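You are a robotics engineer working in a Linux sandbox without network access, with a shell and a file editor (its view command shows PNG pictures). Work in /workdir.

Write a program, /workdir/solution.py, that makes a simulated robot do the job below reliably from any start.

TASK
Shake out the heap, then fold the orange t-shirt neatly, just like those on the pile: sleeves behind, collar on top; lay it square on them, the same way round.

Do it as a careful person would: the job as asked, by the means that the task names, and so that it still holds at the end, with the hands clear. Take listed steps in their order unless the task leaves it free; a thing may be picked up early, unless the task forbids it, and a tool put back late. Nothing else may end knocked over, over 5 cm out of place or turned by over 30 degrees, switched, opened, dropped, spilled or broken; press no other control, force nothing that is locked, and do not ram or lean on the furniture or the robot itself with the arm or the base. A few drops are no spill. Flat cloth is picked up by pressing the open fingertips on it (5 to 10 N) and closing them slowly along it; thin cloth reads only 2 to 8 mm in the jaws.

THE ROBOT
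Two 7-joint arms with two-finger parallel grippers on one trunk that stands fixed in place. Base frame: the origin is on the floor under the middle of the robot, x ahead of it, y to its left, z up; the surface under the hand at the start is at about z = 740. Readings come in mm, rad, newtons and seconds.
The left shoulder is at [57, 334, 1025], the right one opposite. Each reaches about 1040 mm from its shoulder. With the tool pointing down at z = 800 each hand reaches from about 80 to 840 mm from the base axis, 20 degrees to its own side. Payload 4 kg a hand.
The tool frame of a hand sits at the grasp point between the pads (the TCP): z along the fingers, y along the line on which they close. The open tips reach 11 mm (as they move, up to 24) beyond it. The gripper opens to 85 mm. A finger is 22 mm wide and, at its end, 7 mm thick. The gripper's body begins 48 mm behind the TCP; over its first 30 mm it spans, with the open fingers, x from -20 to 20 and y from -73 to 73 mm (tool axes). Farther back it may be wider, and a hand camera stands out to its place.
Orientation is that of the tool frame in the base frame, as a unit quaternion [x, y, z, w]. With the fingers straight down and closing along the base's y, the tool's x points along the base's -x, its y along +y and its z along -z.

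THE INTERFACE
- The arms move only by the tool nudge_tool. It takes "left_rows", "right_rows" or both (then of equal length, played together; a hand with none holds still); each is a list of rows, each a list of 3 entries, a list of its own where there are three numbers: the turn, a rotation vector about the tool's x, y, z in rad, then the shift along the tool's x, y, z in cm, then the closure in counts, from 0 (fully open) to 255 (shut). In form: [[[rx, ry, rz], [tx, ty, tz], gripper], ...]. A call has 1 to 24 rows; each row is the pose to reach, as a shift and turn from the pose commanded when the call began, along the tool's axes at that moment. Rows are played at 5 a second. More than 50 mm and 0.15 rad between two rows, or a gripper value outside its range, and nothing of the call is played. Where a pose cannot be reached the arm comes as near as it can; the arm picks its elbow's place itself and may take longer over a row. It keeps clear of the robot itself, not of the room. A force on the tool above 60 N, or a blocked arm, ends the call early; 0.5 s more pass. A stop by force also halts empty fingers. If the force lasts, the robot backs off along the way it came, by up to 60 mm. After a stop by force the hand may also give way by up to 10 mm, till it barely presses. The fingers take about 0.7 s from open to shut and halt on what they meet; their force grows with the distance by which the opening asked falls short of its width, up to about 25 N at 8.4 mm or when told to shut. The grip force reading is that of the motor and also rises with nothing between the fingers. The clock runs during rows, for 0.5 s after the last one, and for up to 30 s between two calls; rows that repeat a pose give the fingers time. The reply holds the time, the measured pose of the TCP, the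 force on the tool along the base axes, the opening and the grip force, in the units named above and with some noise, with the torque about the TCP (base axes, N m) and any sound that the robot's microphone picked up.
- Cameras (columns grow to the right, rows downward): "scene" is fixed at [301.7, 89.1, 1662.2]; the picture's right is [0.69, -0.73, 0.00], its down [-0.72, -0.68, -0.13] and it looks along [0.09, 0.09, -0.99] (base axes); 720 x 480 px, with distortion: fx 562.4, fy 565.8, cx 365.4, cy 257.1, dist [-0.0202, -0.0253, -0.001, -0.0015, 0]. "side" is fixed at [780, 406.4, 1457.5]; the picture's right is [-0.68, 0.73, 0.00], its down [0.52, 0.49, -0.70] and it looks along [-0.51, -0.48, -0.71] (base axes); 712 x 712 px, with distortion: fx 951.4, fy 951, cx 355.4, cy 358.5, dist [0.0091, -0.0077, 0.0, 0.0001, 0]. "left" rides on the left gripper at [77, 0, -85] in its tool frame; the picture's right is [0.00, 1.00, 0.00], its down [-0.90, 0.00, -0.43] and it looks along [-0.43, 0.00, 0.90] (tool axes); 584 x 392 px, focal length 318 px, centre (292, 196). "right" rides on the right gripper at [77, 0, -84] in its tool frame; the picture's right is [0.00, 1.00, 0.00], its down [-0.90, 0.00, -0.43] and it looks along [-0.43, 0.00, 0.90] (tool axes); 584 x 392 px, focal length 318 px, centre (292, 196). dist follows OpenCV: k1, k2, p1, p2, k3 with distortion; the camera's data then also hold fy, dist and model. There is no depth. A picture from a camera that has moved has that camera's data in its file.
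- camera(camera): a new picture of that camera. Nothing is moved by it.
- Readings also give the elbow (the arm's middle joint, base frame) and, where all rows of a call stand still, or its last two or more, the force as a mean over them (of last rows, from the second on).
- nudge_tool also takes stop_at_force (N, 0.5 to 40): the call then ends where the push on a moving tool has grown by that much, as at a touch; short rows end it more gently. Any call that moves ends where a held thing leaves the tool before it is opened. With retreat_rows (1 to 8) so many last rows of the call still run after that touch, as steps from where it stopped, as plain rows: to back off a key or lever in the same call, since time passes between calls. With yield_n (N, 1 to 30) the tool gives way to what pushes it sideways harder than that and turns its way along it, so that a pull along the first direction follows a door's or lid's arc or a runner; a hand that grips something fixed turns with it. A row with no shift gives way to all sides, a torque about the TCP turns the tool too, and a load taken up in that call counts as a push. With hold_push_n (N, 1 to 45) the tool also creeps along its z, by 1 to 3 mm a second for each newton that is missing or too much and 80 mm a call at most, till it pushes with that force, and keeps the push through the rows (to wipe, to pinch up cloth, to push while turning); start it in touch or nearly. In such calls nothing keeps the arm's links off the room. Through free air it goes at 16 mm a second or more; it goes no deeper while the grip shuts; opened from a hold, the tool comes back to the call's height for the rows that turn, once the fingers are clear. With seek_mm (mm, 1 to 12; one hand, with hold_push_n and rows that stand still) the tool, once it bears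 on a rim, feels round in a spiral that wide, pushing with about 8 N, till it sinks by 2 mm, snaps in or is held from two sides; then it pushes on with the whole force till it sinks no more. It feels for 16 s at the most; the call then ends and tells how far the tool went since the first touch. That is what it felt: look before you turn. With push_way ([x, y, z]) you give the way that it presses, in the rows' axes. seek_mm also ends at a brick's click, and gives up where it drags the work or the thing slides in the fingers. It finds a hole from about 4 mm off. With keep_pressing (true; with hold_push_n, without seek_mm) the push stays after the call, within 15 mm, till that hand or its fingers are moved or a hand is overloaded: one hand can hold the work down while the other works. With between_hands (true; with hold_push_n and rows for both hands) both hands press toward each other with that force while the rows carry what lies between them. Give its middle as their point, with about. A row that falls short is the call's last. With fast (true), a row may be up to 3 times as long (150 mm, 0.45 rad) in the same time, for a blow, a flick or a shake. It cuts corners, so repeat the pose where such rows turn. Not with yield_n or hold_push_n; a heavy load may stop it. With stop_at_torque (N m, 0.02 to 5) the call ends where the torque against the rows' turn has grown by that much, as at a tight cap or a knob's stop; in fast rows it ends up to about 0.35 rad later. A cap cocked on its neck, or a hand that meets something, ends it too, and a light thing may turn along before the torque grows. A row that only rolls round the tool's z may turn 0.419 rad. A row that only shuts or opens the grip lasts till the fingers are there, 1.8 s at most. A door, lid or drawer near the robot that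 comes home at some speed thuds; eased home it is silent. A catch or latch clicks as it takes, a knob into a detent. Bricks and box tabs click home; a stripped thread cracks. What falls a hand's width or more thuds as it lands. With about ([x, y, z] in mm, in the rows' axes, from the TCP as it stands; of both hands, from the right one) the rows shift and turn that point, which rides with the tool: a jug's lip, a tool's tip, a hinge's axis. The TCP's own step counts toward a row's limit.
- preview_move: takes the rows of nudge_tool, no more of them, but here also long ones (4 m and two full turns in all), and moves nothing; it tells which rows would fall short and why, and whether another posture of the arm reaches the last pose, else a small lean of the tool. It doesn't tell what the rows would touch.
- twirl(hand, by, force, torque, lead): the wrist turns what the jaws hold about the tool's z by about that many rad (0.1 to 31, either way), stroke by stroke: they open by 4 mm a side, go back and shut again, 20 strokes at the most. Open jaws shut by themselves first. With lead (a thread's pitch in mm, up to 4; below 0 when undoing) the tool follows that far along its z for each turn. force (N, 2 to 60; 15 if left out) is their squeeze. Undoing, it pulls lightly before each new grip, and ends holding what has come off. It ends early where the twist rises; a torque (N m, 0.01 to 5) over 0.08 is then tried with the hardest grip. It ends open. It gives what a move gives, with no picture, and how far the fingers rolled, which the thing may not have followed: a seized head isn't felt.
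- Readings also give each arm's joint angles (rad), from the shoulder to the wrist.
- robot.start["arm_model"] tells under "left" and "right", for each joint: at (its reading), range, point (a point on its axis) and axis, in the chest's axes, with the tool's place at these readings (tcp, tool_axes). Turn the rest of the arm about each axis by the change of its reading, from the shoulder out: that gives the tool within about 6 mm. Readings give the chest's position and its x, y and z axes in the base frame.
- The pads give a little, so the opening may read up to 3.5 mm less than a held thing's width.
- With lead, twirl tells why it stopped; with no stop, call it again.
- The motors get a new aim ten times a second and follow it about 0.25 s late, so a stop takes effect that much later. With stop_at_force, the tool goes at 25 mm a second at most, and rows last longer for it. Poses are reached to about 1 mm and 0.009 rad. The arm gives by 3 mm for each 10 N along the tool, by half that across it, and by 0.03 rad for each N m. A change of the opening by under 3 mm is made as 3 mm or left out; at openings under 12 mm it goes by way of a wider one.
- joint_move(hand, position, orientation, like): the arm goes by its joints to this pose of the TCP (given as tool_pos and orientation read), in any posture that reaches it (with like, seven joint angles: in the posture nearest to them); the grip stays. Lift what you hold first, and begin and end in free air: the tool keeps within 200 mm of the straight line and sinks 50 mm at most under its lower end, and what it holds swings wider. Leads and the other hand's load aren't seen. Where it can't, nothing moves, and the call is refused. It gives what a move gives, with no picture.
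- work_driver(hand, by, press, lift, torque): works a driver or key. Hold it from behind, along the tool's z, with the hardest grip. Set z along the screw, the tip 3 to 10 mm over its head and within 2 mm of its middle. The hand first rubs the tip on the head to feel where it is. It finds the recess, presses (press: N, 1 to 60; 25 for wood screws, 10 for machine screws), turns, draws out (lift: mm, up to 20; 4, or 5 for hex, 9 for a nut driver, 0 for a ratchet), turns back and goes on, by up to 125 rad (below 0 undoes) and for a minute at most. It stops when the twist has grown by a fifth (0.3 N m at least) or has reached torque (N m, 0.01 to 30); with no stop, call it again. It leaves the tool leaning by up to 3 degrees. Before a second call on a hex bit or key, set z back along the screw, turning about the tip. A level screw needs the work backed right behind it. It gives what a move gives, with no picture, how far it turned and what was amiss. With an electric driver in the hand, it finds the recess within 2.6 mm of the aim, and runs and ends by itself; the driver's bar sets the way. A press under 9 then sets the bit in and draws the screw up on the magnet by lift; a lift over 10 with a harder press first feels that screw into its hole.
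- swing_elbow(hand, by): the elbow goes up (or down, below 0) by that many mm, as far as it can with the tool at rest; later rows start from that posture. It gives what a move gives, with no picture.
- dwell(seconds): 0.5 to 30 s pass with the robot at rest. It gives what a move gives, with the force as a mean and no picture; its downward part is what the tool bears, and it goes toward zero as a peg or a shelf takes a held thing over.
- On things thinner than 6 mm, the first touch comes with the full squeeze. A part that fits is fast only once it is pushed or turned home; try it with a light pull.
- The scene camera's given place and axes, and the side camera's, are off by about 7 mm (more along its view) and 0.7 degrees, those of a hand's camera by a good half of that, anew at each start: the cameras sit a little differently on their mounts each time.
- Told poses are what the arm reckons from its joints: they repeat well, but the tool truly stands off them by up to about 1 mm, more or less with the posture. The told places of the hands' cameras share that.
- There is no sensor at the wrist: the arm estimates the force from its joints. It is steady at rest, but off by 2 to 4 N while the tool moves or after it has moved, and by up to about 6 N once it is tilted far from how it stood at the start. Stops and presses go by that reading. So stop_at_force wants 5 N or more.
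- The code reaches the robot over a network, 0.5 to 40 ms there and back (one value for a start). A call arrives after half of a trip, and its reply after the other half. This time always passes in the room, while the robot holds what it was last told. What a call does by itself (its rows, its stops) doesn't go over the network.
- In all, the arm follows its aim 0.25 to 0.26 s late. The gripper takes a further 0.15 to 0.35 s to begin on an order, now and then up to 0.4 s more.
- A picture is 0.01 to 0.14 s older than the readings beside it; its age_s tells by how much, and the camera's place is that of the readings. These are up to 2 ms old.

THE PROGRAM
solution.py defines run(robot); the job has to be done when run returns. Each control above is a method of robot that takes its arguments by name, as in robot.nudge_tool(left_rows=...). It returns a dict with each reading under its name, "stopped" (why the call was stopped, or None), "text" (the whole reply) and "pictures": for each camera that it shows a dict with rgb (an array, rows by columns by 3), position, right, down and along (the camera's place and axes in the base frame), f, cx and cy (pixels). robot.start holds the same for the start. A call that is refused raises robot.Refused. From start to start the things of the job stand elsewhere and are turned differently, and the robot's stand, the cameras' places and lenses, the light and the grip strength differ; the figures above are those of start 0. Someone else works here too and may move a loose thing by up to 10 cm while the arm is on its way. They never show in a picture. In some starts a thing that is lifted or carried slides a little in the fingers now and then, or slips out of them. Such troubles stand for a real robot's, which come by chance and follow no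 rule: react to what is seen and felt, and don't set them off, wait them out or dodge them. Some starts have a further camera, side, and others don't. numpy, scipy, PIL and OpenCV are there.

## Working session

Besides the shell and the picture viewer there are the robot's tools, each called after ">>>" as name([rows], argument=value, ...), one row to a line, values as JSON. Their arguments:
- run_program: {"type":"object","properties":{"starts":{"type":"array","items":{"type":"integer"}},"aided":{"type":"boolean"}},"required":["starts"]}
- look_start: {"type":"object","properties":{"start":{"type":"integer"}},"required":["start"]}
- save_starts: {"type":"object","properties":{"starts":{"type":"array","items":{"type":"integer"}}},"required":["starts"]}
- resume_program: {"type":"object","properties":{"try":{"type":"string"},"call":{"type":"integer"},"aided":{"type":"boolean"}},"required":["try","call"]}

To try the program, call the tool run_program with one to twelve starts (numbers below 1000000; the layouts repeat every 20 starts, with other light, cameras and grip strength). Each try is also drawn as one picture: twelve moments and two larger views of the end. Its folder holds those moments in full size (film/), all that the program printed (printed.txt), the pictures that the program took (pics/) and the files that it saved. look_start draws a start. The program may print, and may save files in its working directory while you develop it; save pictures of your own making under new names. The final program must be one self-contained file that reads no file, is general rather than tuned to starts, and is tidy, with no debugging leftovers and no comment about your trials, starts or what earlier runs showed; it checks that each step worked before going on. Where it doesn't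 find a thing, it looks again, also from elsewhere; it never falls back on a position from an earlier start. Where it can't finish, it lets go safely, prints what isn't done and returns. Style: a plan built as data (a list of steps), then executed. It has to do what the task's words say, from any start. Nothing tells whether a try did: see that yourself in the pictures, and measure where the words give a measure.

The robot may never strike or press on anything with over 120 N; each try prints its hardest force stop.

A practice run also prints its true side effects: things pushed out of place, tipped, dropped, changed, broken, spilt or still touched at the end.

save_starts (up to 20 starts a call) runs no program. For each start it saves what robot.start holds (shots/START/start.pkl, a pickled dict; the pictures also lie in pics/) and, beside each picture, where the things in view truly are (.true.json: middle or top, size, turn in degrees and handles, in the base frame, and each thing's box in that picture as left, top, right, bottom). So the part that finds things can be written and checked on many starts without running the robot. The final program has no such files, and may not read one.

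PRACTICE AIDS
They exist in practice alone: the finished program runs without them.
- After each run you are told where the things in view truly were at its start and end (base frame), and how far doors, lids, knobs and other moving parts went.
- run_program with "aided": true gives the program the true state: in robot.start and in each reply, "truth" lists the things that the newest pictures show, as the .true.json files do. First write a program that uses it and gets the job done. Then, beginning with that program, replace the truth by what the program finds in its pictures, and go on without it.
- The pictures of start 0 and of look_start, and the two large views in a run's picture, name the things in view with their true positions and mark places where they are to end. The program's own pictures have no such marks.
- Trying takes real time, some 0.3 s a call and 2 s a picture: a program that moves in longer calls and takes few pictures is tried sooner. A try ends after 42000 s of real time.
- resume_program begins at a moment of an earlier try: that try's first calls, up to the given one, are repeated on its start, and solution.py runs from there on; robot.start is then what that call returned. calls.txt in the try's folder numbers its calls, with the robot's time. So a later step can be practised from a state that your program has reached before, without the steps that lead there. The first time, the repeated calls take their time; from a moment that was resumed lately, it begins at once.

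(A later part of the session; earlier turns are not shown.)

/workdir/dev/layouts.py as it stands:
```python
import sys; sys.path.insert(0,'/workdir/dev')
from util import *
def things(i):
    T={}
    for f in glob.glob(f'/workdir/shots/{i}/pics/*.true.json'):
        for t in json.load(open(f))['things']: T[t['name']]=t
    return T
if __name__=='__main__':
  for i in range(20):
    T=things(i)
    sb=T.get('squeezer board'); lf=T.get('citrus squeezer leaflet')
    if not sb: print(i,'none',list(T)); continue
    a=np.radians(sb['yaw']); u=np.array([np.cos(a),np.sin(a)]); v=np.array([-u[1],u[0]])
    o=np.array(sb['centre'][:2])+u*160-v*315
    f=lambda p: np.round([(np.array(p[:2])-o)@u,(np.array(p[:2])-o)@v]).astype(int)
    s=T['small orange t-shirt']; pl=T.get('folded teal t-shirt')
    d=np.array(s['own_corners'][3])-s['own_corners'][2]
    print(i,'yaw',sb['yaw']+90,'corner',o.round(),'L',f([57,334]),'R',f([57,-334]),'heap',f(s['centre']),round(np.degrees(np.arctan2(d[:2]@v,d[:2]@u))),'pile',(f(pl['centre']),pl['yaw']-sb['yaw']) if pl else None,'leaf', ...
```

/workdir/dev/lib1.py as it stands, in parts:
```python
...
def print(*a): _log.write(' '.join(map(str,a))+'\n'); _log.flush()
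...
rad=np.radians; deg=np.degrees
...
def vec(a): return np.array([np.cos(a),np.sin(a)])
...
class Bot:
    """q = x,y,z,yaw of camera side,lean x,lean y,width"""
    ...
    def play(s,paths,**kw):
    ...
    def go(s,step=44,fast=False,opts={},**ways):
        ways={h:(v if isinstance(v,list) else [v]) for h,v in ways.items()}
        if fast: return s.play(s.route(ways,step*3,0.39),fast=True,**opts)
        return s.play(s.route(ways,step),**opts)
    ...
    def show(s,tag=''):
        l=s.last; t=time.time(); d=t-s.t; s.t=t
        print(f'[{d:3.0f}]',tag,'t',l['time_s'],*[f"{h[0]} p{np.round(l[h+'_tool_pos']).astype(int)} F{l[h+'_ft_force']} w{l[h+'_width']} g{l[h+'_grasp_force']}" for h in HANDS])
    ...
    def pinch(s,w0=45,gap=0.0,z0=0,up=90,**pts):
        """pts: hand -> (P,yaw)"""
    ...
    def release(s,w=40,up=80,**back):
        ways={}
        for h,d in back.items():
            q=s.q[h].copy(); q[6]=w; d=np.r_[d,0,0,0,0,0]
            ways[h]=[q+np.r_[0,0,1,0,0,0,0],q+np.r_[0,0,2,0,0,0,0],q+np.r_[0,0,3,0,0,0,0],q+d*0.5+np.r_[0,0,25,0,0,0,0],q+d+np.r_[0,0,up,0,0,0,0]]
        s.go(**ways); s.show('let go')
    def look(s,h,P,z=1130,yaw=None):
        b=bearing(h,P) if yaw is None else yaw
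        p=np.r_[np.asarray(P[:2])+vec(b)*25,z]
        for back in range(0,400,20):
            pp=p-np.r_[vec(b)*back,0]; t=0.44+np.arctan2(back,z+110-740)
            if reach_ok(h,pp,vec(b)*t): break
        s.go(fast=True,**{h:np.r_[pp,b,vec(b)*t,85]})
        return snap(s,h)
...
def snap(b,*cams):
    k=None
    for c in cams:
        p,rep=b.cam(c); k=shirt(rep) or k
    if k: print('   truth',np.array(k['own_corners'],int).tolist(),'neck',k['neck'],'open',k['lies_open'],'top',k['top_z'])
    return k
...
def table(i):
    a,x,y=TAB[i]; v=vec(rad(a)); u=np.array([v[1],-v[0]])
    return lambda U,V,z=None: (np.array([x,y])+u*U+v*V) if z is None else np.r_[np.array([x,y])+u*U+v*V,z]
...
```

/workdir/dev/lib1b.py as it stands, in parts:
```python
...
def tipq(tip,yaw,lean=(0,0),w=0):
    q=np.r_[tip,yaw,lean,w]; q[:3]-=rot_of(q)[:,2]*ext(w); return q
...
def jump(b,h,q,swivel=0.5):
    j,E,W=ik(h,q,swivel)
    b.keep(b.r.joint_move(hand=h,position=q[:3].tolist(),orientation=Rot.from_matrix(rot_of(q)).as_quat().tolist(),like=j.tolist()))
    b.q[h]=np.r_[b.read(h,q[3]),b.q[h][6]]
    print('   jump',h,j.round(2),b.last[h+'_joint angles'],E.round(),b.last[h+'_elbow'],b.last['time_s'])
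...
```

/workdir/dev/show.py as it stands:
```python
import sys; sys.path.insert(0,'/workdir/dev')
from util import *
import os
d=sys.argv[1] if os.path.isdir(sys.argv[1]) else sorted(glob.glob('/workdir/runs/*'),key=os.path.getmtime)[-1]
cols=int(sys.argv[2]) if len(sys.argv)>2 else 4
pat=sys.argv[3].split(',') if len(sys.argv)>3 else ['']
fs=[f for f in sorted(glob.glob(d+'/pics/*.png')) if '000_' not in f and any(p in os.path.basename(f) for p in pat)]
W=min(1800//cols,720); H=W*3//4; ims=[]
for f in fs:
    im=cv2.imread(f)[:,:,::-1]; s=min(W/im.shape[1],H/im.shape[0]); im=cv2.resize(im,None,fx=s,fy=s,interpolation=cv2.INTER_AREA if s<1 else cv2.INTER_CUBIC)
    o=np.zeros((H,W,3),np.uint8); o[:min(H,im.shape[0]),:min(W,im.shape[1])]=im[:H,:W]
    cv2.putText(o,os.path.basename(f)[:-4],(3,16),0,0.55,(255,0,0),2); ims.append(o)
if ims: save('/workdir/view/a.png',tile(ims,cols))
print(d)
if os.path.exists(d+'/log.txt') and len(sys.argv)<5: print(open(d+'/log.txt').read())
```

View /workdir/view/a.png

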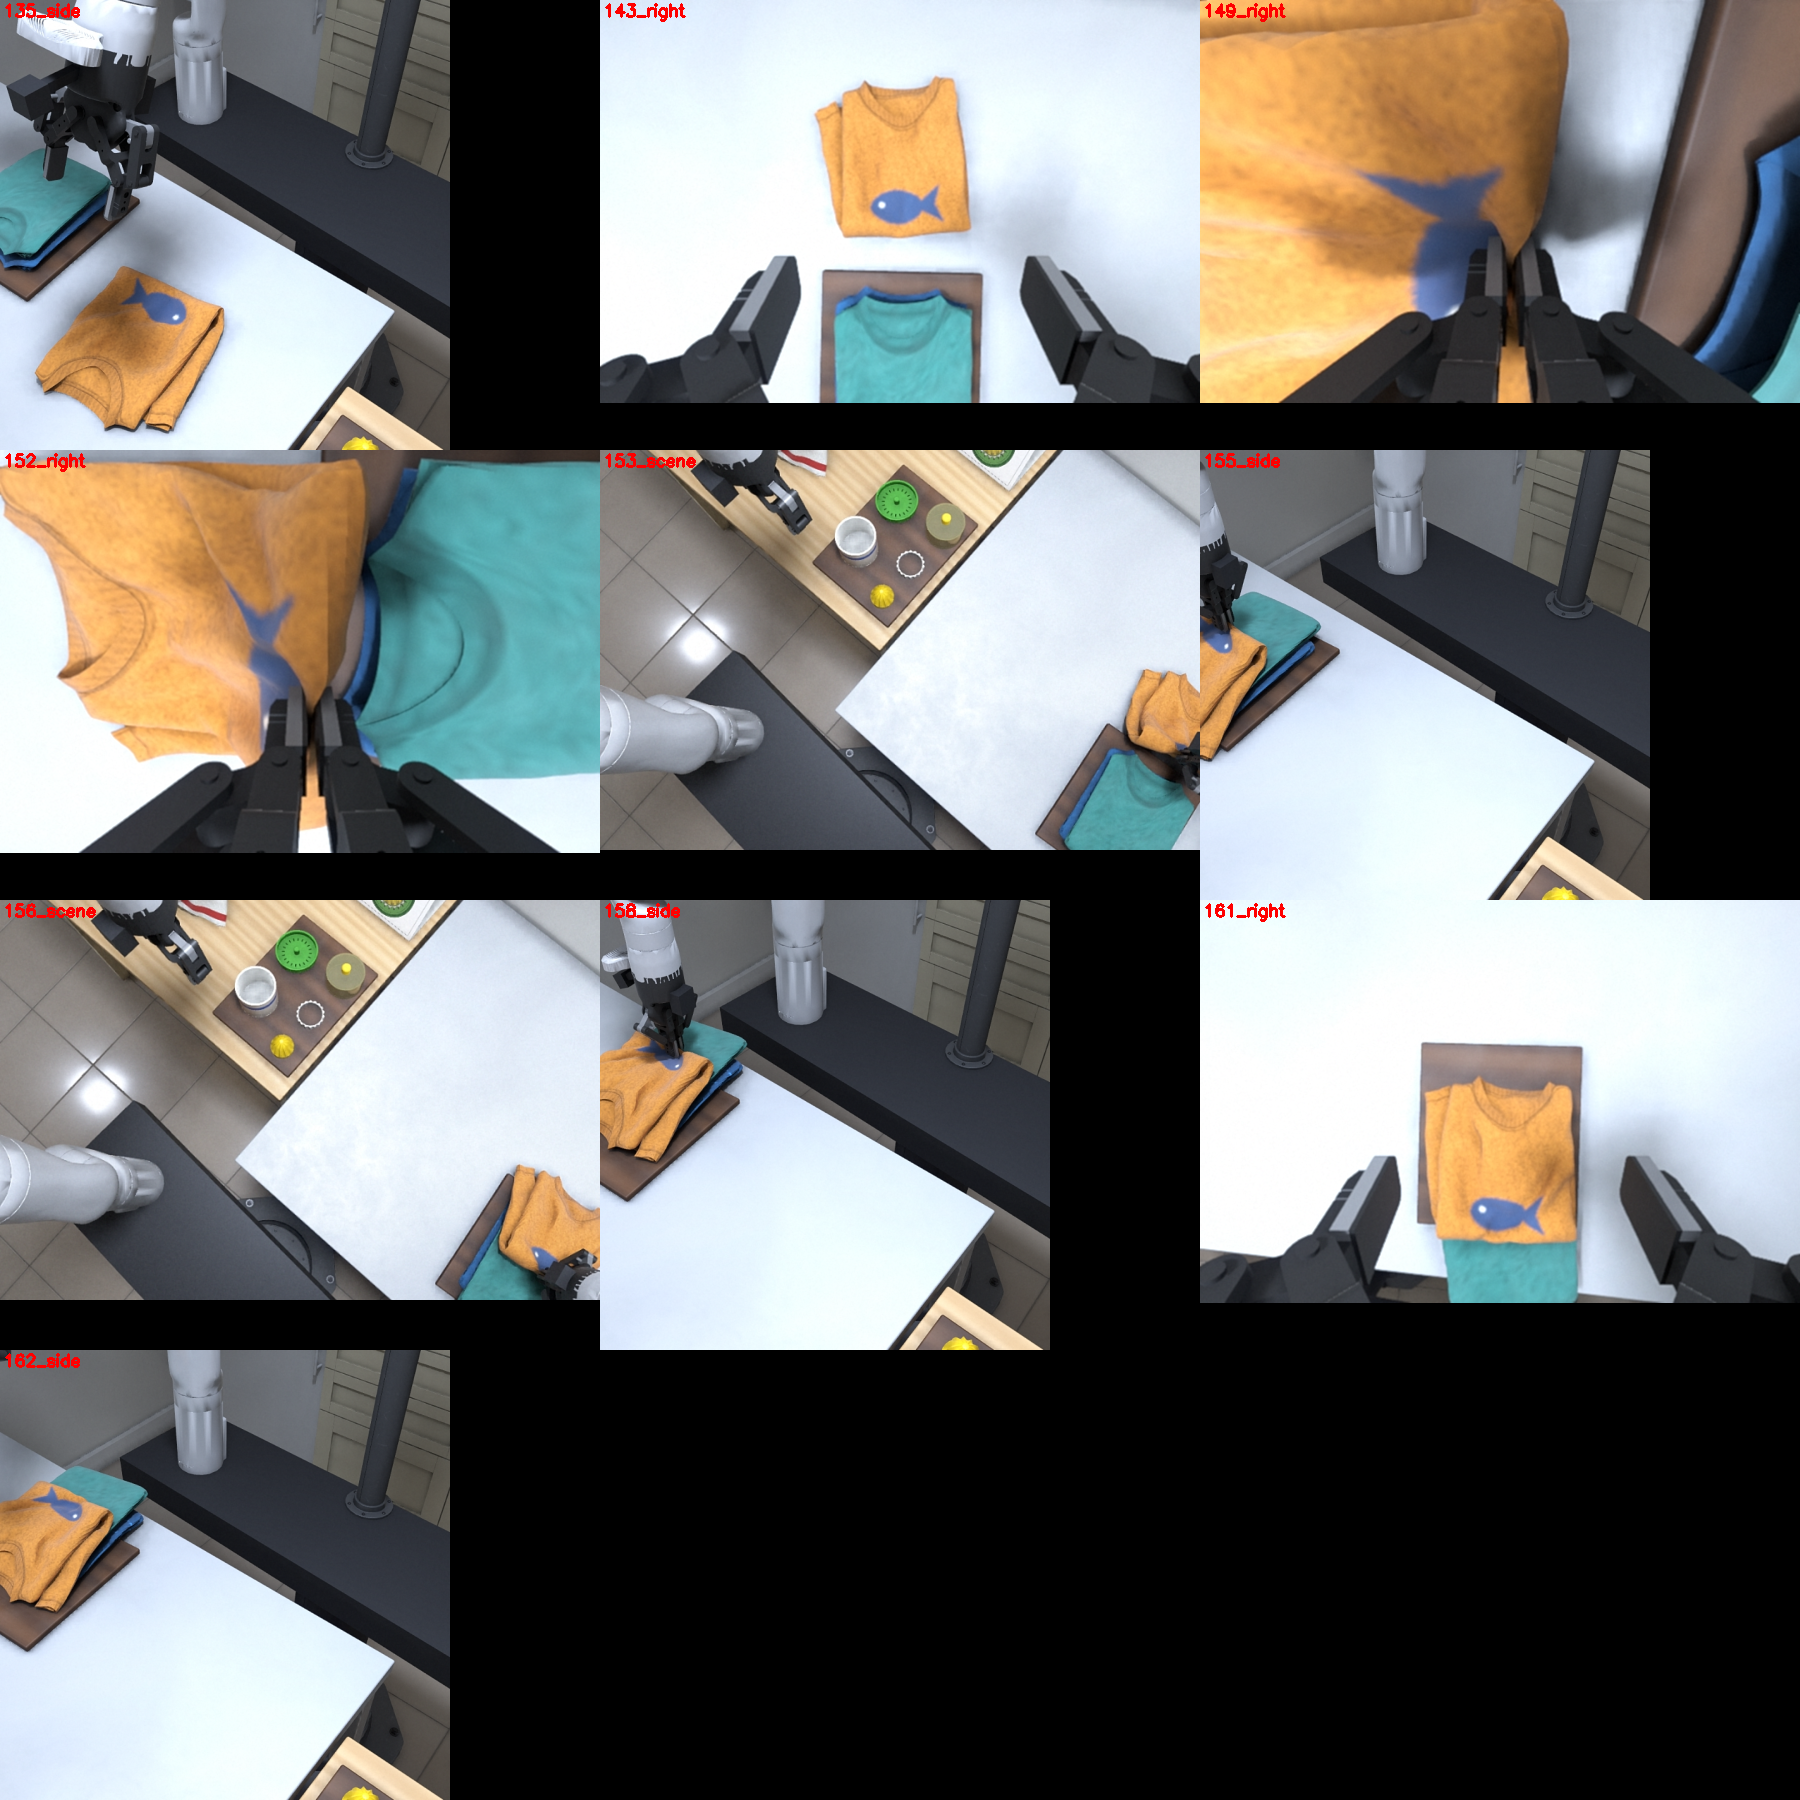

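```bash
cd /workdir; cat > dev/e13.py <<'EOF'
def run(robot):
    b=Bot(robot); T=table(0); h='right'
    C=np.array([518.,-8]); y0=rad(10); a=vec(y0); PC=np.array([465.,-317])
    F=C-a*108; y=y0-np.pi/2
    jump(b,'right',tipq(np.r_[F,900],y,w=85))
    b.pinch(w0=44,gap=1.0,right=(F+a*10,y)); snap(b,'side')
    b.go(right=[tipq(np.r_[F+a*x,740+z],y) for x,z in ((30,60),(90,140),(160,210),(190,290))]); b.show('up'); snap(b,'side')
    far=PC+a*114
    b.go(right=tipq(np.r_[far+a*25,794+235],y),left=np.r_[480,90,900,rad(-90),0,-1.45,85]); snap(b,'left')
    for seg in (((-5,195),(40,160)),((90,120),(130,85)),((175,45),(205,22),(217,10))):
        b.go(right=[tipq(np.r_[far-a*x,794+z],y,a*0.4*x/217) for x,z in seg]); snap(b,'left')
    b.show('on')
    b.release(w=30,right=-a*20); snap(b,'left')
    b.look('right',PC,yaw=y0,z=1100); snap(b,'side'); b.show('end')
EOF
cat dev/lib1.py dev/lib1b.py dev/e13.py > solution.py
```

```text
(no output)
```

>>> resume_program(try="012_start0", call=104, aided=true)

```text
start 0: the program ran to its end; ended at 178 s after 20 calls; force stops 0; side effects: none; picture: runs/014_start0/film.png
truly, at the start (base frame, mm): small orange t-shirt middle [448.0, 87.0, 772.0], its own corners (two of the hem, then the upper outer ends) [[527.0, 85.0, 741.0], [454.0, 83.0, 741.0], [408.0, 190.0, 741.0], [496.0, 6.0, 741.0]], the middle of its top edge [366.0, 118.0, 745.0], 20% lying open; squeezer cover middle [641.0, 326.0, 785.0], turned -87.0 degrees; pip ring middle [538.0, 324.0, 759.0], turned -87.0 degrees; squeezer cone middle [451.0, 319.0, 773.0], turned -87.0 degrees; squeezer beaker middle [490.0, 425.0, 787.0], turned -87.0 degrees; squeezer board middle [553.0, 381.0, 746.0], turned -87.0 degrees; squeezer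 strainer middle [615.0, 438.0, 765.0], turned -87.0 degrees; folded teal t-shirt middle [461.0, -328.0, 783.0], turned -82.0 degrees; folded blue t-shirt middle [472.0, -320.0, 762.0], turned -85.0 degrees; linen board middle [465.0, -322.0, 746.0], turned -84.0 degrees; citrus squeezer leaflet middle [890.0, 505.0, 873.0], turned -87.0 degrees
truly, at the end (base frame, mm): small orange t-shirt middle [498.0, -325.0, 813.0], its own corners (two of the hem, then the upper outer ends) [[589.0, -263.0, 796.0], [559.0, -365.0, 796.0], [585.0, -420.0, 775.0], [499.0, -293.0, 823.0]], the middle of its top edge [585.0, -335.0, 793.0], 25% lying open; squeezer cone middle [451.0, 319.0, 773.0], turned -87.0 degrees; pip ring middle [538.0, 324.0, 759.0], turned -87.0 degrees; squeezer cover middle [641.0, 326.0, 785.0], turned -87.0 degrees; folded teal t-shirt middle [465.0, -317.0, 783.0], turned -80.0 degrees; squeezer board middle [553.0, 381.0, 746.0], turned -87.0 degrees; folded blue t-shirt middle [476.0, -307.0, 762.0], turned -83.0 degrees; linen board middle [470.0, -311.0, 746.0], turned -82.0 degrees; squeezer beaker middle [490.0, 425.0, 787.0], turned -87.0 degrees; squeezer strainer middle [615.0, 438.0, 765.0], turned -87.0 degrees
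```

```bash
cd /workdir; python dev/show.py last 4
```

```text
/workdir/runs/014_start0
   jump right [ 0.18  0.63 -0.84  1.66  0.52  1.09 -2.57] [0.236, 0.628, -0.75, 1.634, 0.469, 1.072, -2.513] [ 305. -285. 1364.] [299.1, -280.0, 1368.1] 156.6
[ 19] pressed t 159.1 l p[ 380  418 1120] F[1.1, 1.1, 0.7] w84.7 g0.1 r p[423 -24 766] F[-1.4, -0.9, 6.8] w44.9 g1.1
[ 18] pinched t 160.7 l p[ 380  418 1120] F[1.1, 1.2, 0.7] w84.7 g0.1 r p[421 -25 768] F[0.9, -0.8, 8.9] w3.5 g24.7
   truth [[581, 93, 754], [594, -10, 752], [525, -65, 754], [498, 8, 753]] neck [613.0, 2.0, 742.0] open 0.27 top 782.0
[ 28] up t 163.4 l p[ 380  418 1120] F[1.1, 1.5, 1.0] w84.7 g0.0 r p[ 599    6 1049] F[-1.4, 1.2, -0.7] w3.5 g25.0
   truth [[575, 38, 800], [558, -55, 795], [632, -97, 820], [610, 24, 907]] neck [606.0, -25.0, 821.0] open 0.13 top 1039.0
   truth [[575, -264, 804], [580, -351, 796], [670, -339, 814], [613, -275, 912]] neck [589.0, -323.0, 827.0] open 0.11 top 1044.0
   truth [[573, -261, 786], [587, -351, 792], [655, -326, 757], [566, -278, 842]] neck [582.0, -324.0, 791.0] open 0.14 top 968.0
   truth [[575, -262, 784], [586, -351, 791], [654, -351, 764], [540, -283, 823]] neck [584.0, -323.0, 784.0] open 0.22 top 892.0
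   short right 31 [ 2.317e+01  3.610e+00  2.012e+01  0.000e+00 -4.000e-02 -1.000e-02
  0.000e+00] [-0.415, 0.279, -0.361, 2.529, 0.733, 0.009, -2.042]
   truth [[588, -263, 796], [559, -364, 796], [592, -420, 785], [498, -293, 823]] neck [585.0, -335.0, 793.0] open 0.26 top 844.0
[111] on t 173.9 l p[479  90 902] F[-1.9, 0.5, -0.2] w84.7 g0.1 r p[ 378 -333  846] F[1.2, 1.6, 1.1] w3.5 g24.7
[ 16] let go t 176.7 l p[479  90 901] F[-1.9, 0.6, 0.3] w84.7 g0.1 r p[ 357 -336  927] F[0.2, 2.7, -0.1] w30.4 g0.1
   truth [[589, -263, 796], [559, -365, 796], [585, -420, 775], [499, -293, 823]] neck [585.0, -335.0, 793.0] open 0.25 top 842.0
   truth [[589, -263, 796], [559, -365, 796], [585, -420, 775], [499, -293, 823]] neck [585.0, -335.0, 793.0] open 0.25 top 842.0
   truth [[589, -263, 796], [559, -365, 796], [585, -420, 775], [499, -293, 823]] neck [585.0, -335.0, 793.0] open 0.25 top 842.0
[  3] end t 178.4 l p[479  90 902] F[-1.1, 0.0, 0.7] w84.7 g0.1 r p[ 490 -313 1101] F[0.1, 0.9, 0.1] w84.7 g0.0
```

View /workdir/view/a.png

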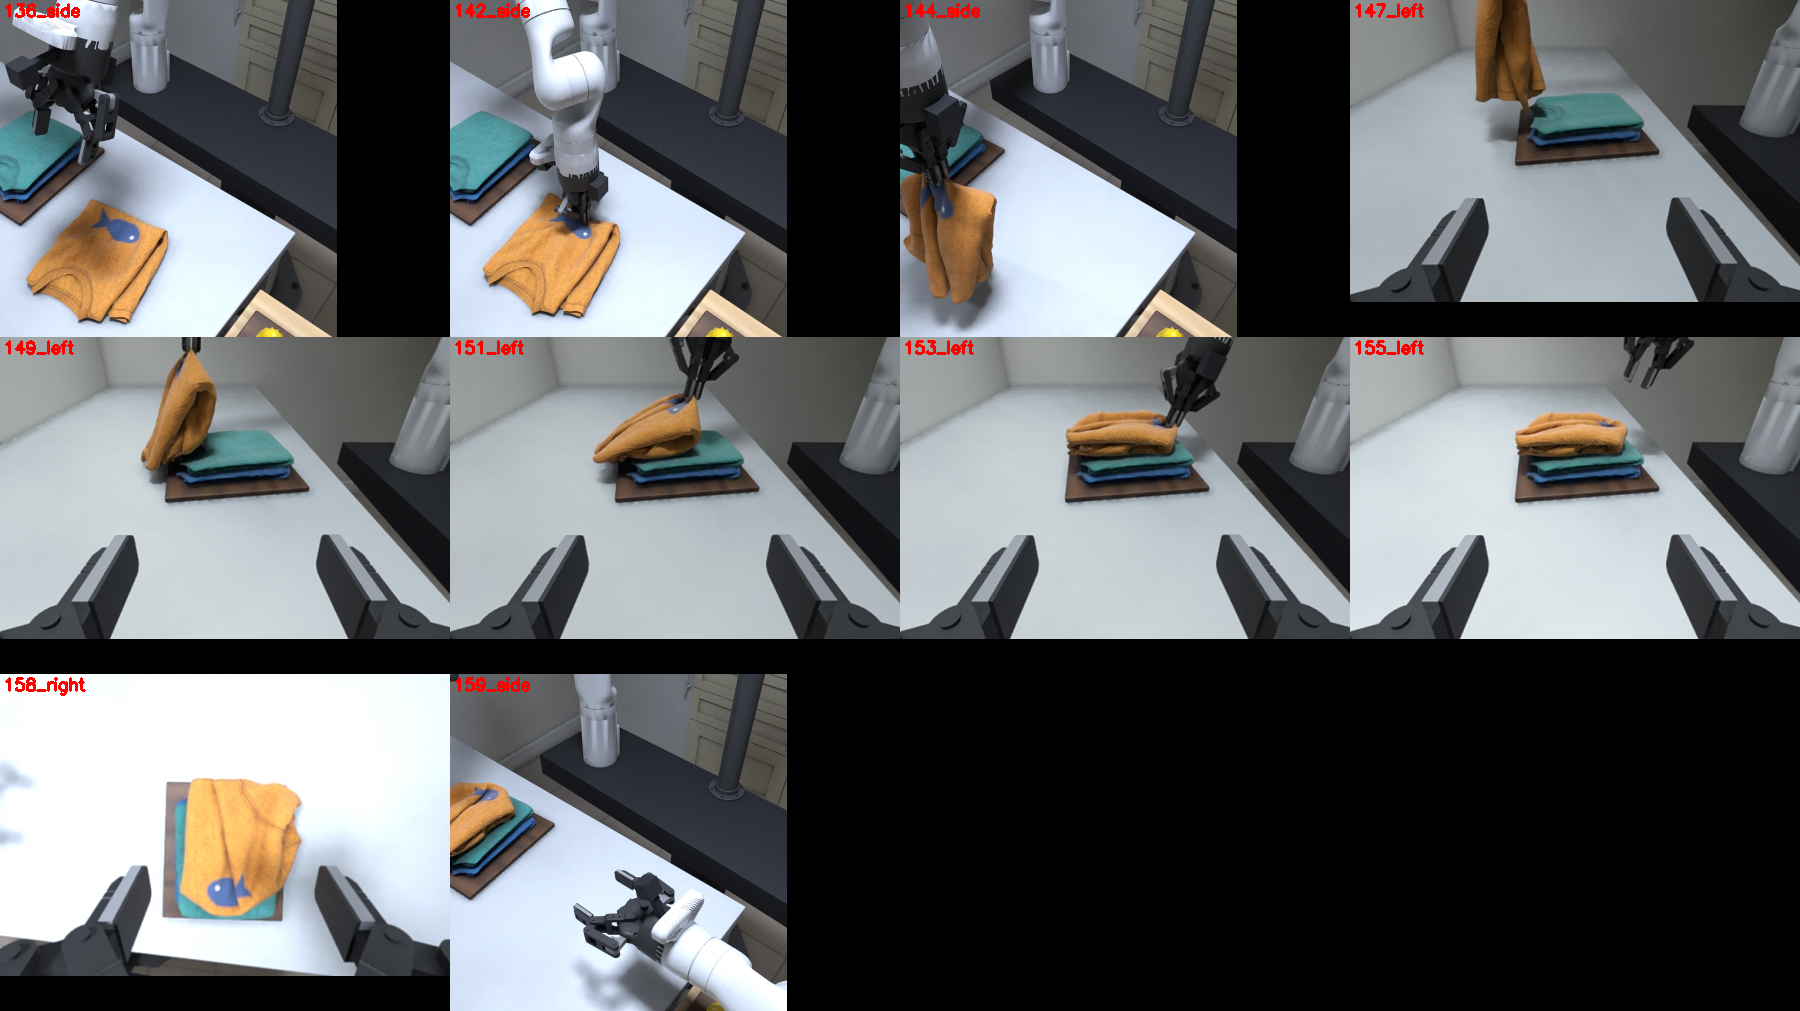

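```bash
cd /workdir; cat > /tmp/r.py <<'EOF'
import sys; sys.path.insert(0,'/workdir/dev')
from layouts import *
for i in range(20):
    T=things(i); pl=T.get('folded teal t-shirt') or T.get('folded blue t-shirt') or T.get('linen board')
    if not pl:
        for f in glob.glob(f'/workdir/runs/*_start{i}/printed.txt'): pass
        print(i,'no pile in view',T['small orange t-shirt']['centre']); continue
    c=np.array(pl['centre'][:2]); a=np.radians(pl['yaw']+90); A=np.array([np.cos(a),np.sin(a)]); S=np.array([-A[1],A[0]])
    o=[]
    for sg in (1,-1):
        sh=np.array([60,sg*330,1025.])
        for x,z in ((-105,805),(0,940),(90,1010)):
            o.append(int(np.linalg.norm(np.r_[c+A*x+S*sg*68,z]-sh)))
    print(i,pl['name'],c,round(pl['yaw']+90),'L',o[:3],'R',o[3:],'heap',T['small orange t-shirt']['centre'][:2])
EOF
python /tmp/r.py; python dev/layouts.py
```

```text
0 folded teal t-shirt [ 461. -328.] 8 L [705, 713, 751] R [385, 424, 502] heap [448.0, 87.0]
1 no pile in view [632.0, 192.0, 772.0]
2 folded teal t-shirt [ 692. -222.] -23 L [751, 824, 908] R [561, 613, 688] heap [651.0, 142.0]
3 folded teal t-shirt [ 549. -294.] 22 L [736, 732, 759] R [476, 522, 598] heap [605.0, 123.0]
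4 folded teal t-shirt [ 492. -274.] -15 L [656, 706, 776] R [382, 423, 502] heap [501.0, 236.0]
5 no pile in view [390.0, -582.0, 772.0]
6 folded teal t-shirt [ 365. -734.] -38 L [1006, 1071, 1144] R [485, 534, 612] heap [605.0, -478.0]
7 folded teal t-shirt [ 361. -743.] 0 L [1047, 1052, 1078] R [564, 573, 620] heap [392.0, -386.0]
8 no pile in view [539.0, 15.0, 772.0]
9 no pile in view [525.0, -381.0, 772.0]
10 folded teal t-shirt [ 498. -463.] -2 L [825, 852, 900] R [443, 487, 564] heap [572.0, -113.0]
11 folded teal t-shirt [ 384. -392.] -19 L [705, 748, 811] R [312, 338, 417] heap [407.0, 59.0]
12 folded teal t-shirt [421. -41.] 10 L [461, 470, 524] R [403, 442, 519] heap [395.0, 395.0]
13 folded teal t-shirt [ 476. -476.] 8 L [841, 847, 879] R [451, 483, 552] heap [469.0, 25.0]
14 no pile in view [570.0, -464.0, 772.0]
15 folded teal t-shirt [ 210. -686.] -56 L [929, 1003, 1083] R [379, 413, 490] heap [530.0, -412.0]
16 folded teal t-shirt [ 607. -394.] 12 L [833, 850, 890] R [530, 582, 658] heap [641.0, -28.0]
17 folded teal t-shirt [ 303. -740.] -49 L [997, 1070, 1149] R [452, 500, 579] heap [575.0, -528.0]
18 no pile in view [451.0, 421.0, 772.0]
19 folded teal t-shirt [ 557. -364.] 7 L [777, 799, 844] R [471, 522, 601] heap [614.0, 86.0]
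0 yaw 3.0 corner [247. 205.] L [-139 -183] R [ 528 -218] heap [128 195] 23 pile (array([543, 186]), 5.0) leaf [-266  658]
1 none ['small orange t-shirt', 'squeezer cone', 'squeezer beaker', 'pip ring']
2 yaw 7.0 corner [428. 290.] L [ -89 -363] R [ 574 -444] heap [174 203] 32 pile (array([540, 200]), -30.0) leaf None
3 yaw -1.0 corner [356. 257.] L [ -72 -301] R [ 596 -289] heap [129 251] 54 pile (array([547, 202]), 23.0) leaf None
4 yaw 0.0 corner [298. 358.] L [  24 -241] R [ 692 -241] heap [122 203] 22 pile (array([632, 194]), -15.0) leaf None
5 none ['small orange t-shirt', 'squeezer cone', 'pip ring']
6 none ['small orange t-shirt', 'folded teal t-shirt', 'folded blue t-shirt']
7 yaw -1.0 corner [ 216. -195.] L [-527 -168] R [ 141 -157] heap [187 179] 5 pile (array([545, 154]), 1.0) leaf None
8 none ['small orange t-shirt', 'squeezer cone', 'squeezer beaker', 'pip ring']
9 yaw 3.0 corner [ 342. -242.] L [-590 -254] R [  77 -289] heap [148 176] 42 pile None leaf None
10 yaw -6.0 corner [380. 121.] L [-178 -344] R [ 486 -274] heap [212 215] 23 pile (array([568, 178]), 4.0) leaf None
11 yaw -5.0 corner [281. 245.] L [ -69 -231] R [ 596 -173] heap [174 141] 32 pile (array([626, 158]), -14.0) leaf None
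12 yaw 0.0 corner [224. 524.] L [ 190 -167] R [ 858 -167] heap [129 171] 22 pile (array([565, 197]), 10.0) leaf None
13 yaw 0.0 corner [296. 148.] L [-186 -239] R [ 482 -239] heap [123 173] 45 pile (array([624, 180]), 8.0) leaf None
14 yaw -6.0 corner [ 370. -253.] L [-551 -373] R [ 113 -303] heap [189 221] 41 pile None leaf None
15 none ['small orange t-shirt', 'folded teal t-shirt', 'folded blue t-shirt', 'linen board']
16 none ['small orange t-shirt', 'folded teal t-shirt', 'folded blue t-shirt', 'linen board']
17 none ['small orange t-shirt', 'folded teal t-shirt']
18 none ['small orange t-shirt', 'squeezer cone', 'pip ring']
19 yaw -4.0 corner [459. 250.] L [ -55 -406] R [ 611 -360] heap [153 166] 28 pile (array([606, 141]), 11.0) leaf None
```

```bash
cd /workdir; cat > dev/e14.py <<'EOF'
TURN=0
def run(robot):
    b=Bot(robot); T=table(0); h='right'
    C=np.array([520.,-8]); y0=rad(10); a=vec(y0); PC=np.array([465.,-317]); y=y0+TURN; w=80
    q=lambda P,z,w=0: tipq(np.r_[P,z],y,w=w)
    b.go(fast=True,right=q(C,830,w),left=np.r_[300,190,900,rad(-75),0.35,-1.35,85])
    b.go(right=[q(C,z,w) for z in (790,760,750,743)]); b.show('pressed')
    b.play({h:[q(C,743,40),q(C,743,40)]}); b.show('40')
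    b.play({h:[q(C,744),q(C,744.3),q(C,744.6)]}); b.show('pinched'); snap(b,'side')
    b.go(right=q(C,890)); b.show('up'); snap(b,'side','left')
    b.go(right=q(PC,890)); snap(b,'left')
    b.go(right=[q(PC,z) for z in (850,820,806,799)]); b.show('down'); snap(b,'left')
    b.play({h:[q(PC,798,40),q(PC,798,40),q(PC,798,w),q(PC,798,w),q(PC,798,w)]}); b.show('spread'); snap(b,'left')
    b.go(right=q(PC,810,w)); b.go(right=q(PC,900,w)); snap(b,'left')
    b.look('right',PC,yaw=y0,z=1100); snap(b,'side'); b.show('end')
EOF
cat dev/lib1.py dev/lib1b.py dev/e14.py > solution.py
```

```text
(no output)
```

>>> resume_program(try="012_start0", call=104, aided=true)

```text
start 0: the program ran to its end; ended at 163 s after 20 calls; force stops 0; side effects: none; picture: runs/015_start0/film.png
truly, at the start (base frame, mm): small orange t-shirt middle [448.0, 87.0, 772.0], its own corners (two of the hem, then the upper outer ends) [[527.0, 85.0, 741.0], [454.0, 83.0, 741.0], [408.0, 190.0, 741.0], [496.0, 6.0, 741.0]], the middle of its top edge [366.0, 118.0, 745.0], 20% lying open; squeezer cover middle [641.0, 326.0, 785.0], turned -87.0 degrees; pip ring middle [538.0, 324.0, 759.0], turned -87.0 degrees; squeezer cone middle [451.0, 319.0, 773.0], turned -87.0 degrees; squeezer beaker middle [490.0, 425.0, 787.0], turned -87.0 degrees; squeezer board middle [553.0, 381.0, 746.0], turned -87.0 degrees; squeezer strainer middle [615.0, 438.0, 765.0], turned -87.0 degrees; folded teal t-shirt middle [461.0, -328.0, 783.0], turned -82.0 degrees; folded blue t-shirt middle [472.0, -320.0, 762.0], turned -85.0 degrees; linen board middle [465.0, -322.0, 746.0], turned -84.0 degrees; citrus squeezer leaflet middle [890.0, 505.0, 873.0], turned -87.0 degrees
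truly, at the end (base frame, mm): small orange t-shirt middle [464.0, -315.0, 817.0], its own corners (two of the hem, then the upper outer ends) [[534.0, -221.0, 795.0], [551.0, -310.0, 829.0], [485.0, -351.0, 806.0], [457.0, -304.0, 826.0]], the middle of its top edge [571.0, -291.0, 830.0], 19% lying open; squeezer cone middle [451.0, 319.0, 773.0], turned -87.0 degrees; pip ring middle [538.0, 324.0, 759.0], turned -87.0 degrees; squeezer beaker middle [490.0, 425.0, 787.0], turned -87.0 degrees; folded teal t-shirt middle [465.0, -317.0, 783.0], turned -80.0 degrees; folded blue t-shirt middle [476.0, -307.0, 762.0], turned -83.0 degrees; squeezer board middle [553.0, 381.0, 746.0], turned -87.0 degrees; linen board middle [470.0, -311.0, 746.0], turned -82.0 degrees; squeezer cover middle [641.0, 326.0, 785.0], turned -87.0 degrees; squeezer strainer middle [615.0, 438.0, 765.0], turned -87.0 degrees
```

```bash
cd /workdir; python dev/show.py last 4
```

```text
/workdir/runs/015_start0
   short left 50 [12.   35.4  33.9   0.2  -0.05  0.2   0.  ] [1.85, -0.738, 2.545, 2.531, -0.887, 0.85, 2.709]
[ 15] pressed t 149.2 l p[312 225 934] F[-0.9, 0.2, 1.4] w84.7 g0.1 r p[521  -9 761] F[-2.4, -0.4, 10.9] w81.6 g5.0
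[ 16] 40 t 150.6 l p[311 225 934] F[-0.9, 0.1, 1.5] w84.7 g0.0 r p[521  -7 770] F[-1.3, -4.2, 17.8] w46.0 g5.0
[ 32] pinched t 152.8 l p[311 225 934] F[-0.8, 0.2, 1.4] w84.7 g0.0 r p[522  -8 773] F[1.5, -2.4, 22.4] w14.3 g24.5
   truth [[596, 80, 751], [604, 7, 765], [536, -34, 745], [514, -7, 754]] neck [623.0, 19.0, 775.0] open 0.22 top 789.0
   short right 13 [-1.900e+00  2.000e-01 -1.328e+01 -0.000e+00 -1.000e-02  1.000e-02
  0.000e+00] [0.079, 1.309, -1.707, 1.258, -1.799, -1.772, 1.936]
[ 20] up t 154.2 l p[312 225 934] F[-0.7, 0.4, 1.5] w84.7 g0.0 r p[518  -8 901] F[-1.5, -0.9, -1.7] w13.6 g23.6
   truth [[601, 29, 742], [603, 2, 880], [529, -17, 842], [510, -7, 883]] neck [623.0, 17.0, 885.0] open 0.13 top 916.0
   truth [[534, -222, 795], [552, -308, 894], [478, -327, 856], [458, -316, 897]] neck [572.0, -294.0, 899.0] open 0.16 top 931.0
   short right 9 [ 0.7   1.2   8.82  0.    0.01 -0.    0.  ] [-0.723, 1.358, -1.705, 1.929, -1.81, -1.62, 2.093]
[ 56] down t 157.8 l p[311 225 934] F[0.8, 0.5, 1.4] w84.7 g0.1 r p[ 466 -316  832] F[-5.0, 0.8, 20.7] w14.1 g24.4
   truth [[534, -221, 795], [549, -309, 830], [484, -344, 803], [458, -315, 814]] neck [566.0, -292.0, 837.0] open 0.18 top 863.0
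[ 36] spread t 159.9 l p[312 225 934] F[0.5, 0.8, 1.1] w84.7 g0.0 r p[ 465 -318  806] F[-0.5, -1.2, 10.2] w84.7 g4.5
   truth [[534, -221, 795], [547, -310, 832], [486, -350, 797], [456, -309, 818]] neck [566.0, -291.0, 836.0] open 0.18 top 863.0
   stopped stopped in row 3 (right hand): the held thing left the tool; the commanded pose is now the measured one
   truth [[534, -221, 795], [551, -310, 829], [485, -351, 806], [457, -304, 826]] neck [571.0, -291.0, 830.0] open 0.19 top 864.0
   truth [[534, -221, 795], [551, -310, 829], [485, -351, 806], [457, -304, 826]] neck [571.0, -291.0, 830.0] open 0.19 top 864.0
   truth [[534, -221, 795], [551, -310, 829], [485, -351, 806], [457, -304, 826]] neck [571.0, -291.0, 830.0] open 0.19 top 864.0
[ 25] end t 162.8 l p[312 225 934] F[0.4, 0.6, 1.7] w84.7 g0.0 r p[ 489 -313 1101] F[-1.1, 1.8, -0.6] w85.1 g0.0
```

View /workdir/view/a.png

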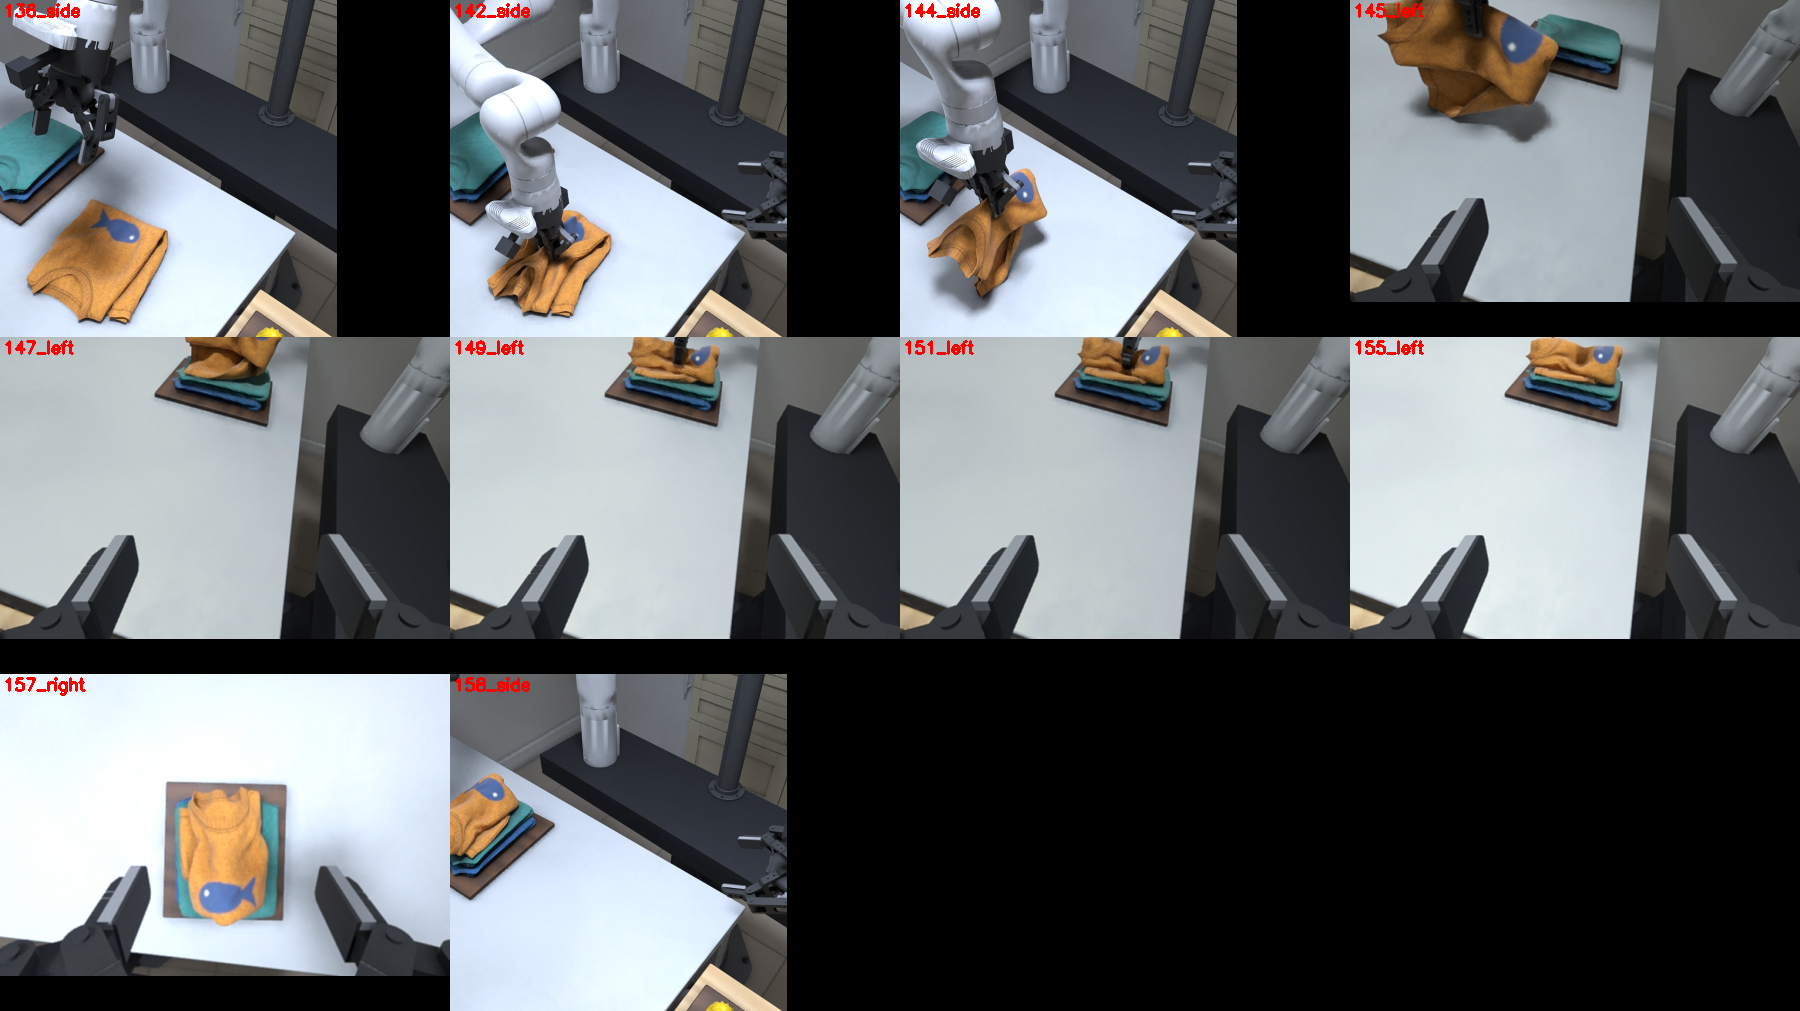

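```bash
cd /workdir; sed -n 104,116p runs/013_start0/calls.txt; cat > dev/e15.py <<'EOF'
def run(robot):
    b=Bot(robot); T=table(0); h='right'
    y0=rad(10); a=vec(y0); PC=np.array([465.,-317]); D=PC+a*290; far=PC+a*114
    F=D-a*108; y=y0-np.pi/2
    jump(b,'left',np.r_[560,110,900,rad(-90),0,-1.4,85],0.3)
    jump(b,'right',tipq(np.r_[F,900],y,w=44),0.4)
    b.pinch(w0=50,gap=1.0,right=(F+a*12,y)); snap(b,'left')
    for seg in (((-40,40),(-20,80),(10,115)),((50,145),(80,158)),((110,162),(140,158)),((170,140),(195,112)),((210,85),(214,68))):
        b.go(right=[tipq(np.r_[far-a*x,740+z],y) for x,z in seg]); snap(b,'left')
    b.show('on')
    b.release(w=30,right=-a*20); snap(b,'left')
    b.look('right',PC,yaw=y0,z=1100); snap(b,'side'); b.show('end')
EOF
cat dev/lib1.py dev/lib1b.py dev/e15.py > solution.py
```

```text
104 143.2 s camera
105 144.6 s nudge_tool
106 146.0 s nudge_tool
107 148.8 s nudge_tool
108 149.5 s nudge_tool
109 150.6 s nudge_tool
110 152.2 s nudge_tool
111 152.2 s camera
112 154.2 s nudge_tool
113 155.7 s nudge_tool
114 157.0 s nudge_tool
115 158.1 s nudge_tool
116 158.1 s camera
```

>>> resume_program(try="013_start0", call=111, aided=true)

```text
start 0: the program ran to its end; ended at 189 s after 21 calls; force stops 0; side effects: none; picture: runs/016_start0/film.png
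truly, at the start (base frame, mm): small orange t-shirt middle [448.0, 87.0, 772.0], its own corners (two of the hem, then the upper outer ends) [[527.0, 85.0, 741.0], [454.0, 83.0, 741.0], [408.0, 190.0, 741.0], [496.0, 6.0, 741.0]], the middle of its top edge [366.0, 118.0, 745.0], 20% lying open; squeezer cover middle [641.0, 326.0, 785.0], turned -87.0 degrees; pip ring middle [538.0, 324.0, 759.0], turned -87.0 degrees; squeezer cone middle [451.0, 319.0, 773.0], turned -87.0 degrees; squeezer beaker middle [490.0, 425.0, 787.0], turned -87.0 degrees; squeezer board middle [553.0, 381.0, 746.0], turned -87.0 degrees; squeezer strainer middle [615.0, 438.0, 765.0], turned -87.0 degrees; folded teal t-shirt middle [461.0, -328.0, 783.0], turned -82.0 degrees; folded blue t-shirt middle [472.0, -320.0, 762.0], turned -85.0 degrees; linen board middle [465.0, -322.0, 746.0], turned -84.0 degrees; citrus squeezer leaflet middle [890.0, 505.0, 873.0], turned -87.0 degrees
truly, at the end (base frame, mm): small orange t-shirt middle [453.0, -325.0, 806.0], its own corners (two of the hem, then the upper outer ends) [[541.0, -219.0, 805.0], [547.0, -327.0, 805.0], [472.0, -380.0, 808.0], [448.0, -306.0, 803.0]], the middle of its top edge [560.0, -322.0, 795.0], 28% lying open; squeezer cover middle [641.0, 326.0, 785.0], turned -87.0 degrees; pip ring middle [538.0, 324.0, 759.0], turned -87.0 degrees; squeezer cone middle [451.0, 319.0, 773.0], turned -87.0 degrees; squeezer board middle [553.0, 381.0, 746.0], turned -87.0 degrees; folded teal t-shirt middle [465.0, -317.0, 783.0], turned -80.0 degrees; folded blue t-shirt middle [476.0, -307.0, 762.0], turned -83.0 degrees; squeezer beaker middle [490.0, 425.0, 787.0], turned -87.0 degrees; linen board middle [470.0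, -311.0, 746.0], turned -82.0 degrees; squeezer strainer middle [615.0, 438.0, 765.0], turned -87.0 degrees
```

```bash
cd /workdir; python dev/show.py last 3 left,right
```

```text
/workdir/runs/016_start0
   jump left [-0.37  1.08 -0.34  1.62 -1.16  1.26  2.6 ] [-0.387, 1.096, -0.356, 1.613, -1.14, 1.246, 2.594] [ 406.  466. 1222.] [402.8, 476.1, 1219.0] 162.4
   jump right [-0.18  0.8  -0.54  1.14  0.39  1.29 -1.72] [-0.152, 0.813, -0.489, 1.121, 0.36, 1.292, -1.7] [ 358. -383. 1317.] [359.2, -382.0, 1316.0] 175.7
[ 26] pressed t 178.3 l p[560 110 900] F[0.7, 0.9, 0.5] w84.7 g0.1 r p[ 657 -282  765] F[-1.9, 0.3, 4.9] w50.8 g0.3
[ 10] pinched t 179.4 l p[560 110 900] F[0.8, 0.9, 0.6] w84.7 g0.0 r p[ 657 -284  768] F[-0.1, 0.8, 5.2] w3.5 g24.6
   truth [[812, -163, 754], [825, -268, 752], [757, -324, 753], [729, -252, 750]] neck [844.0, -255.0, 742.0] open 0.27 top 780.0
   truth [[681, -203, 754], [685, -309, 750], [618, -354, 772], [604, -282, 775]] neck [713.0, -294.0, 742.0] open 0.22 top 871.0
   truth [[608, -209, 752], [616, -319, 758], [564, -364, 820], [549, -289, 827]] neck [624.0, -314.0, 747.0] open 0.19 top 916.0
   truth [[570, -215, 790], [576, -326, 804], [505, -374, 823], [489, -299, 828]] neck [591.0, -317.0, 786.0] open 0.22 top 917.0
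   truth [[544, -217, 805], [552, -328, 805], [476, -379, 809], [454, -305, 807]] neck [569.0, -320.0, 795.0] open 0.26 top 871.0
   truth [[541, -219, 805], [547, -327, 805], [471, -379, 808], [448, -306, 803]] neck [560.0, -322.0, 796.0] open 0.27 top 832.0
[ 71] on t 185.3 l p[560 110 900] F[-0.6, 2.6, 0.6] w84.7 g0.0 r p[ 366 -334  832] F[-0.2, -0.4, 1.7] w3.5 g24.3
[ 12] let go t 187.0 l p[560 110 900] F[-0.5, 2.4, 0.3] w84.7 g0.1 r p[ 347 -337  912] F[-0.8, 0.6, -1.3] w29.7 g0.1
   truth [[541, -219, 805], [547, -327, 805], [472, -380, 808], [448, -306, 803]] neck [560.0, -322.0, 795.0] open 0.28 top 832.0
   truth [[541, -219, 805], [547, -327, 805], [472, -380, 808], [448, -306, 803]] neck [560.0, -322.0, 795.0] open 0.28 top 832.0
   truth [[541, -219, 805], [547, -327, 805], [472, -380, 808], [448, -306, 803]] neck [560.0, -322.0, 795.0] open 0.28 top 832.0
[  3] end t 188.9 l p[560 110 900] F[0.3, 3.0, 0.1] w84.7 g0.0 r p[ 491 -314 1100] F[-0.9, -0.3, -1.1] w85.1 g0.2
```

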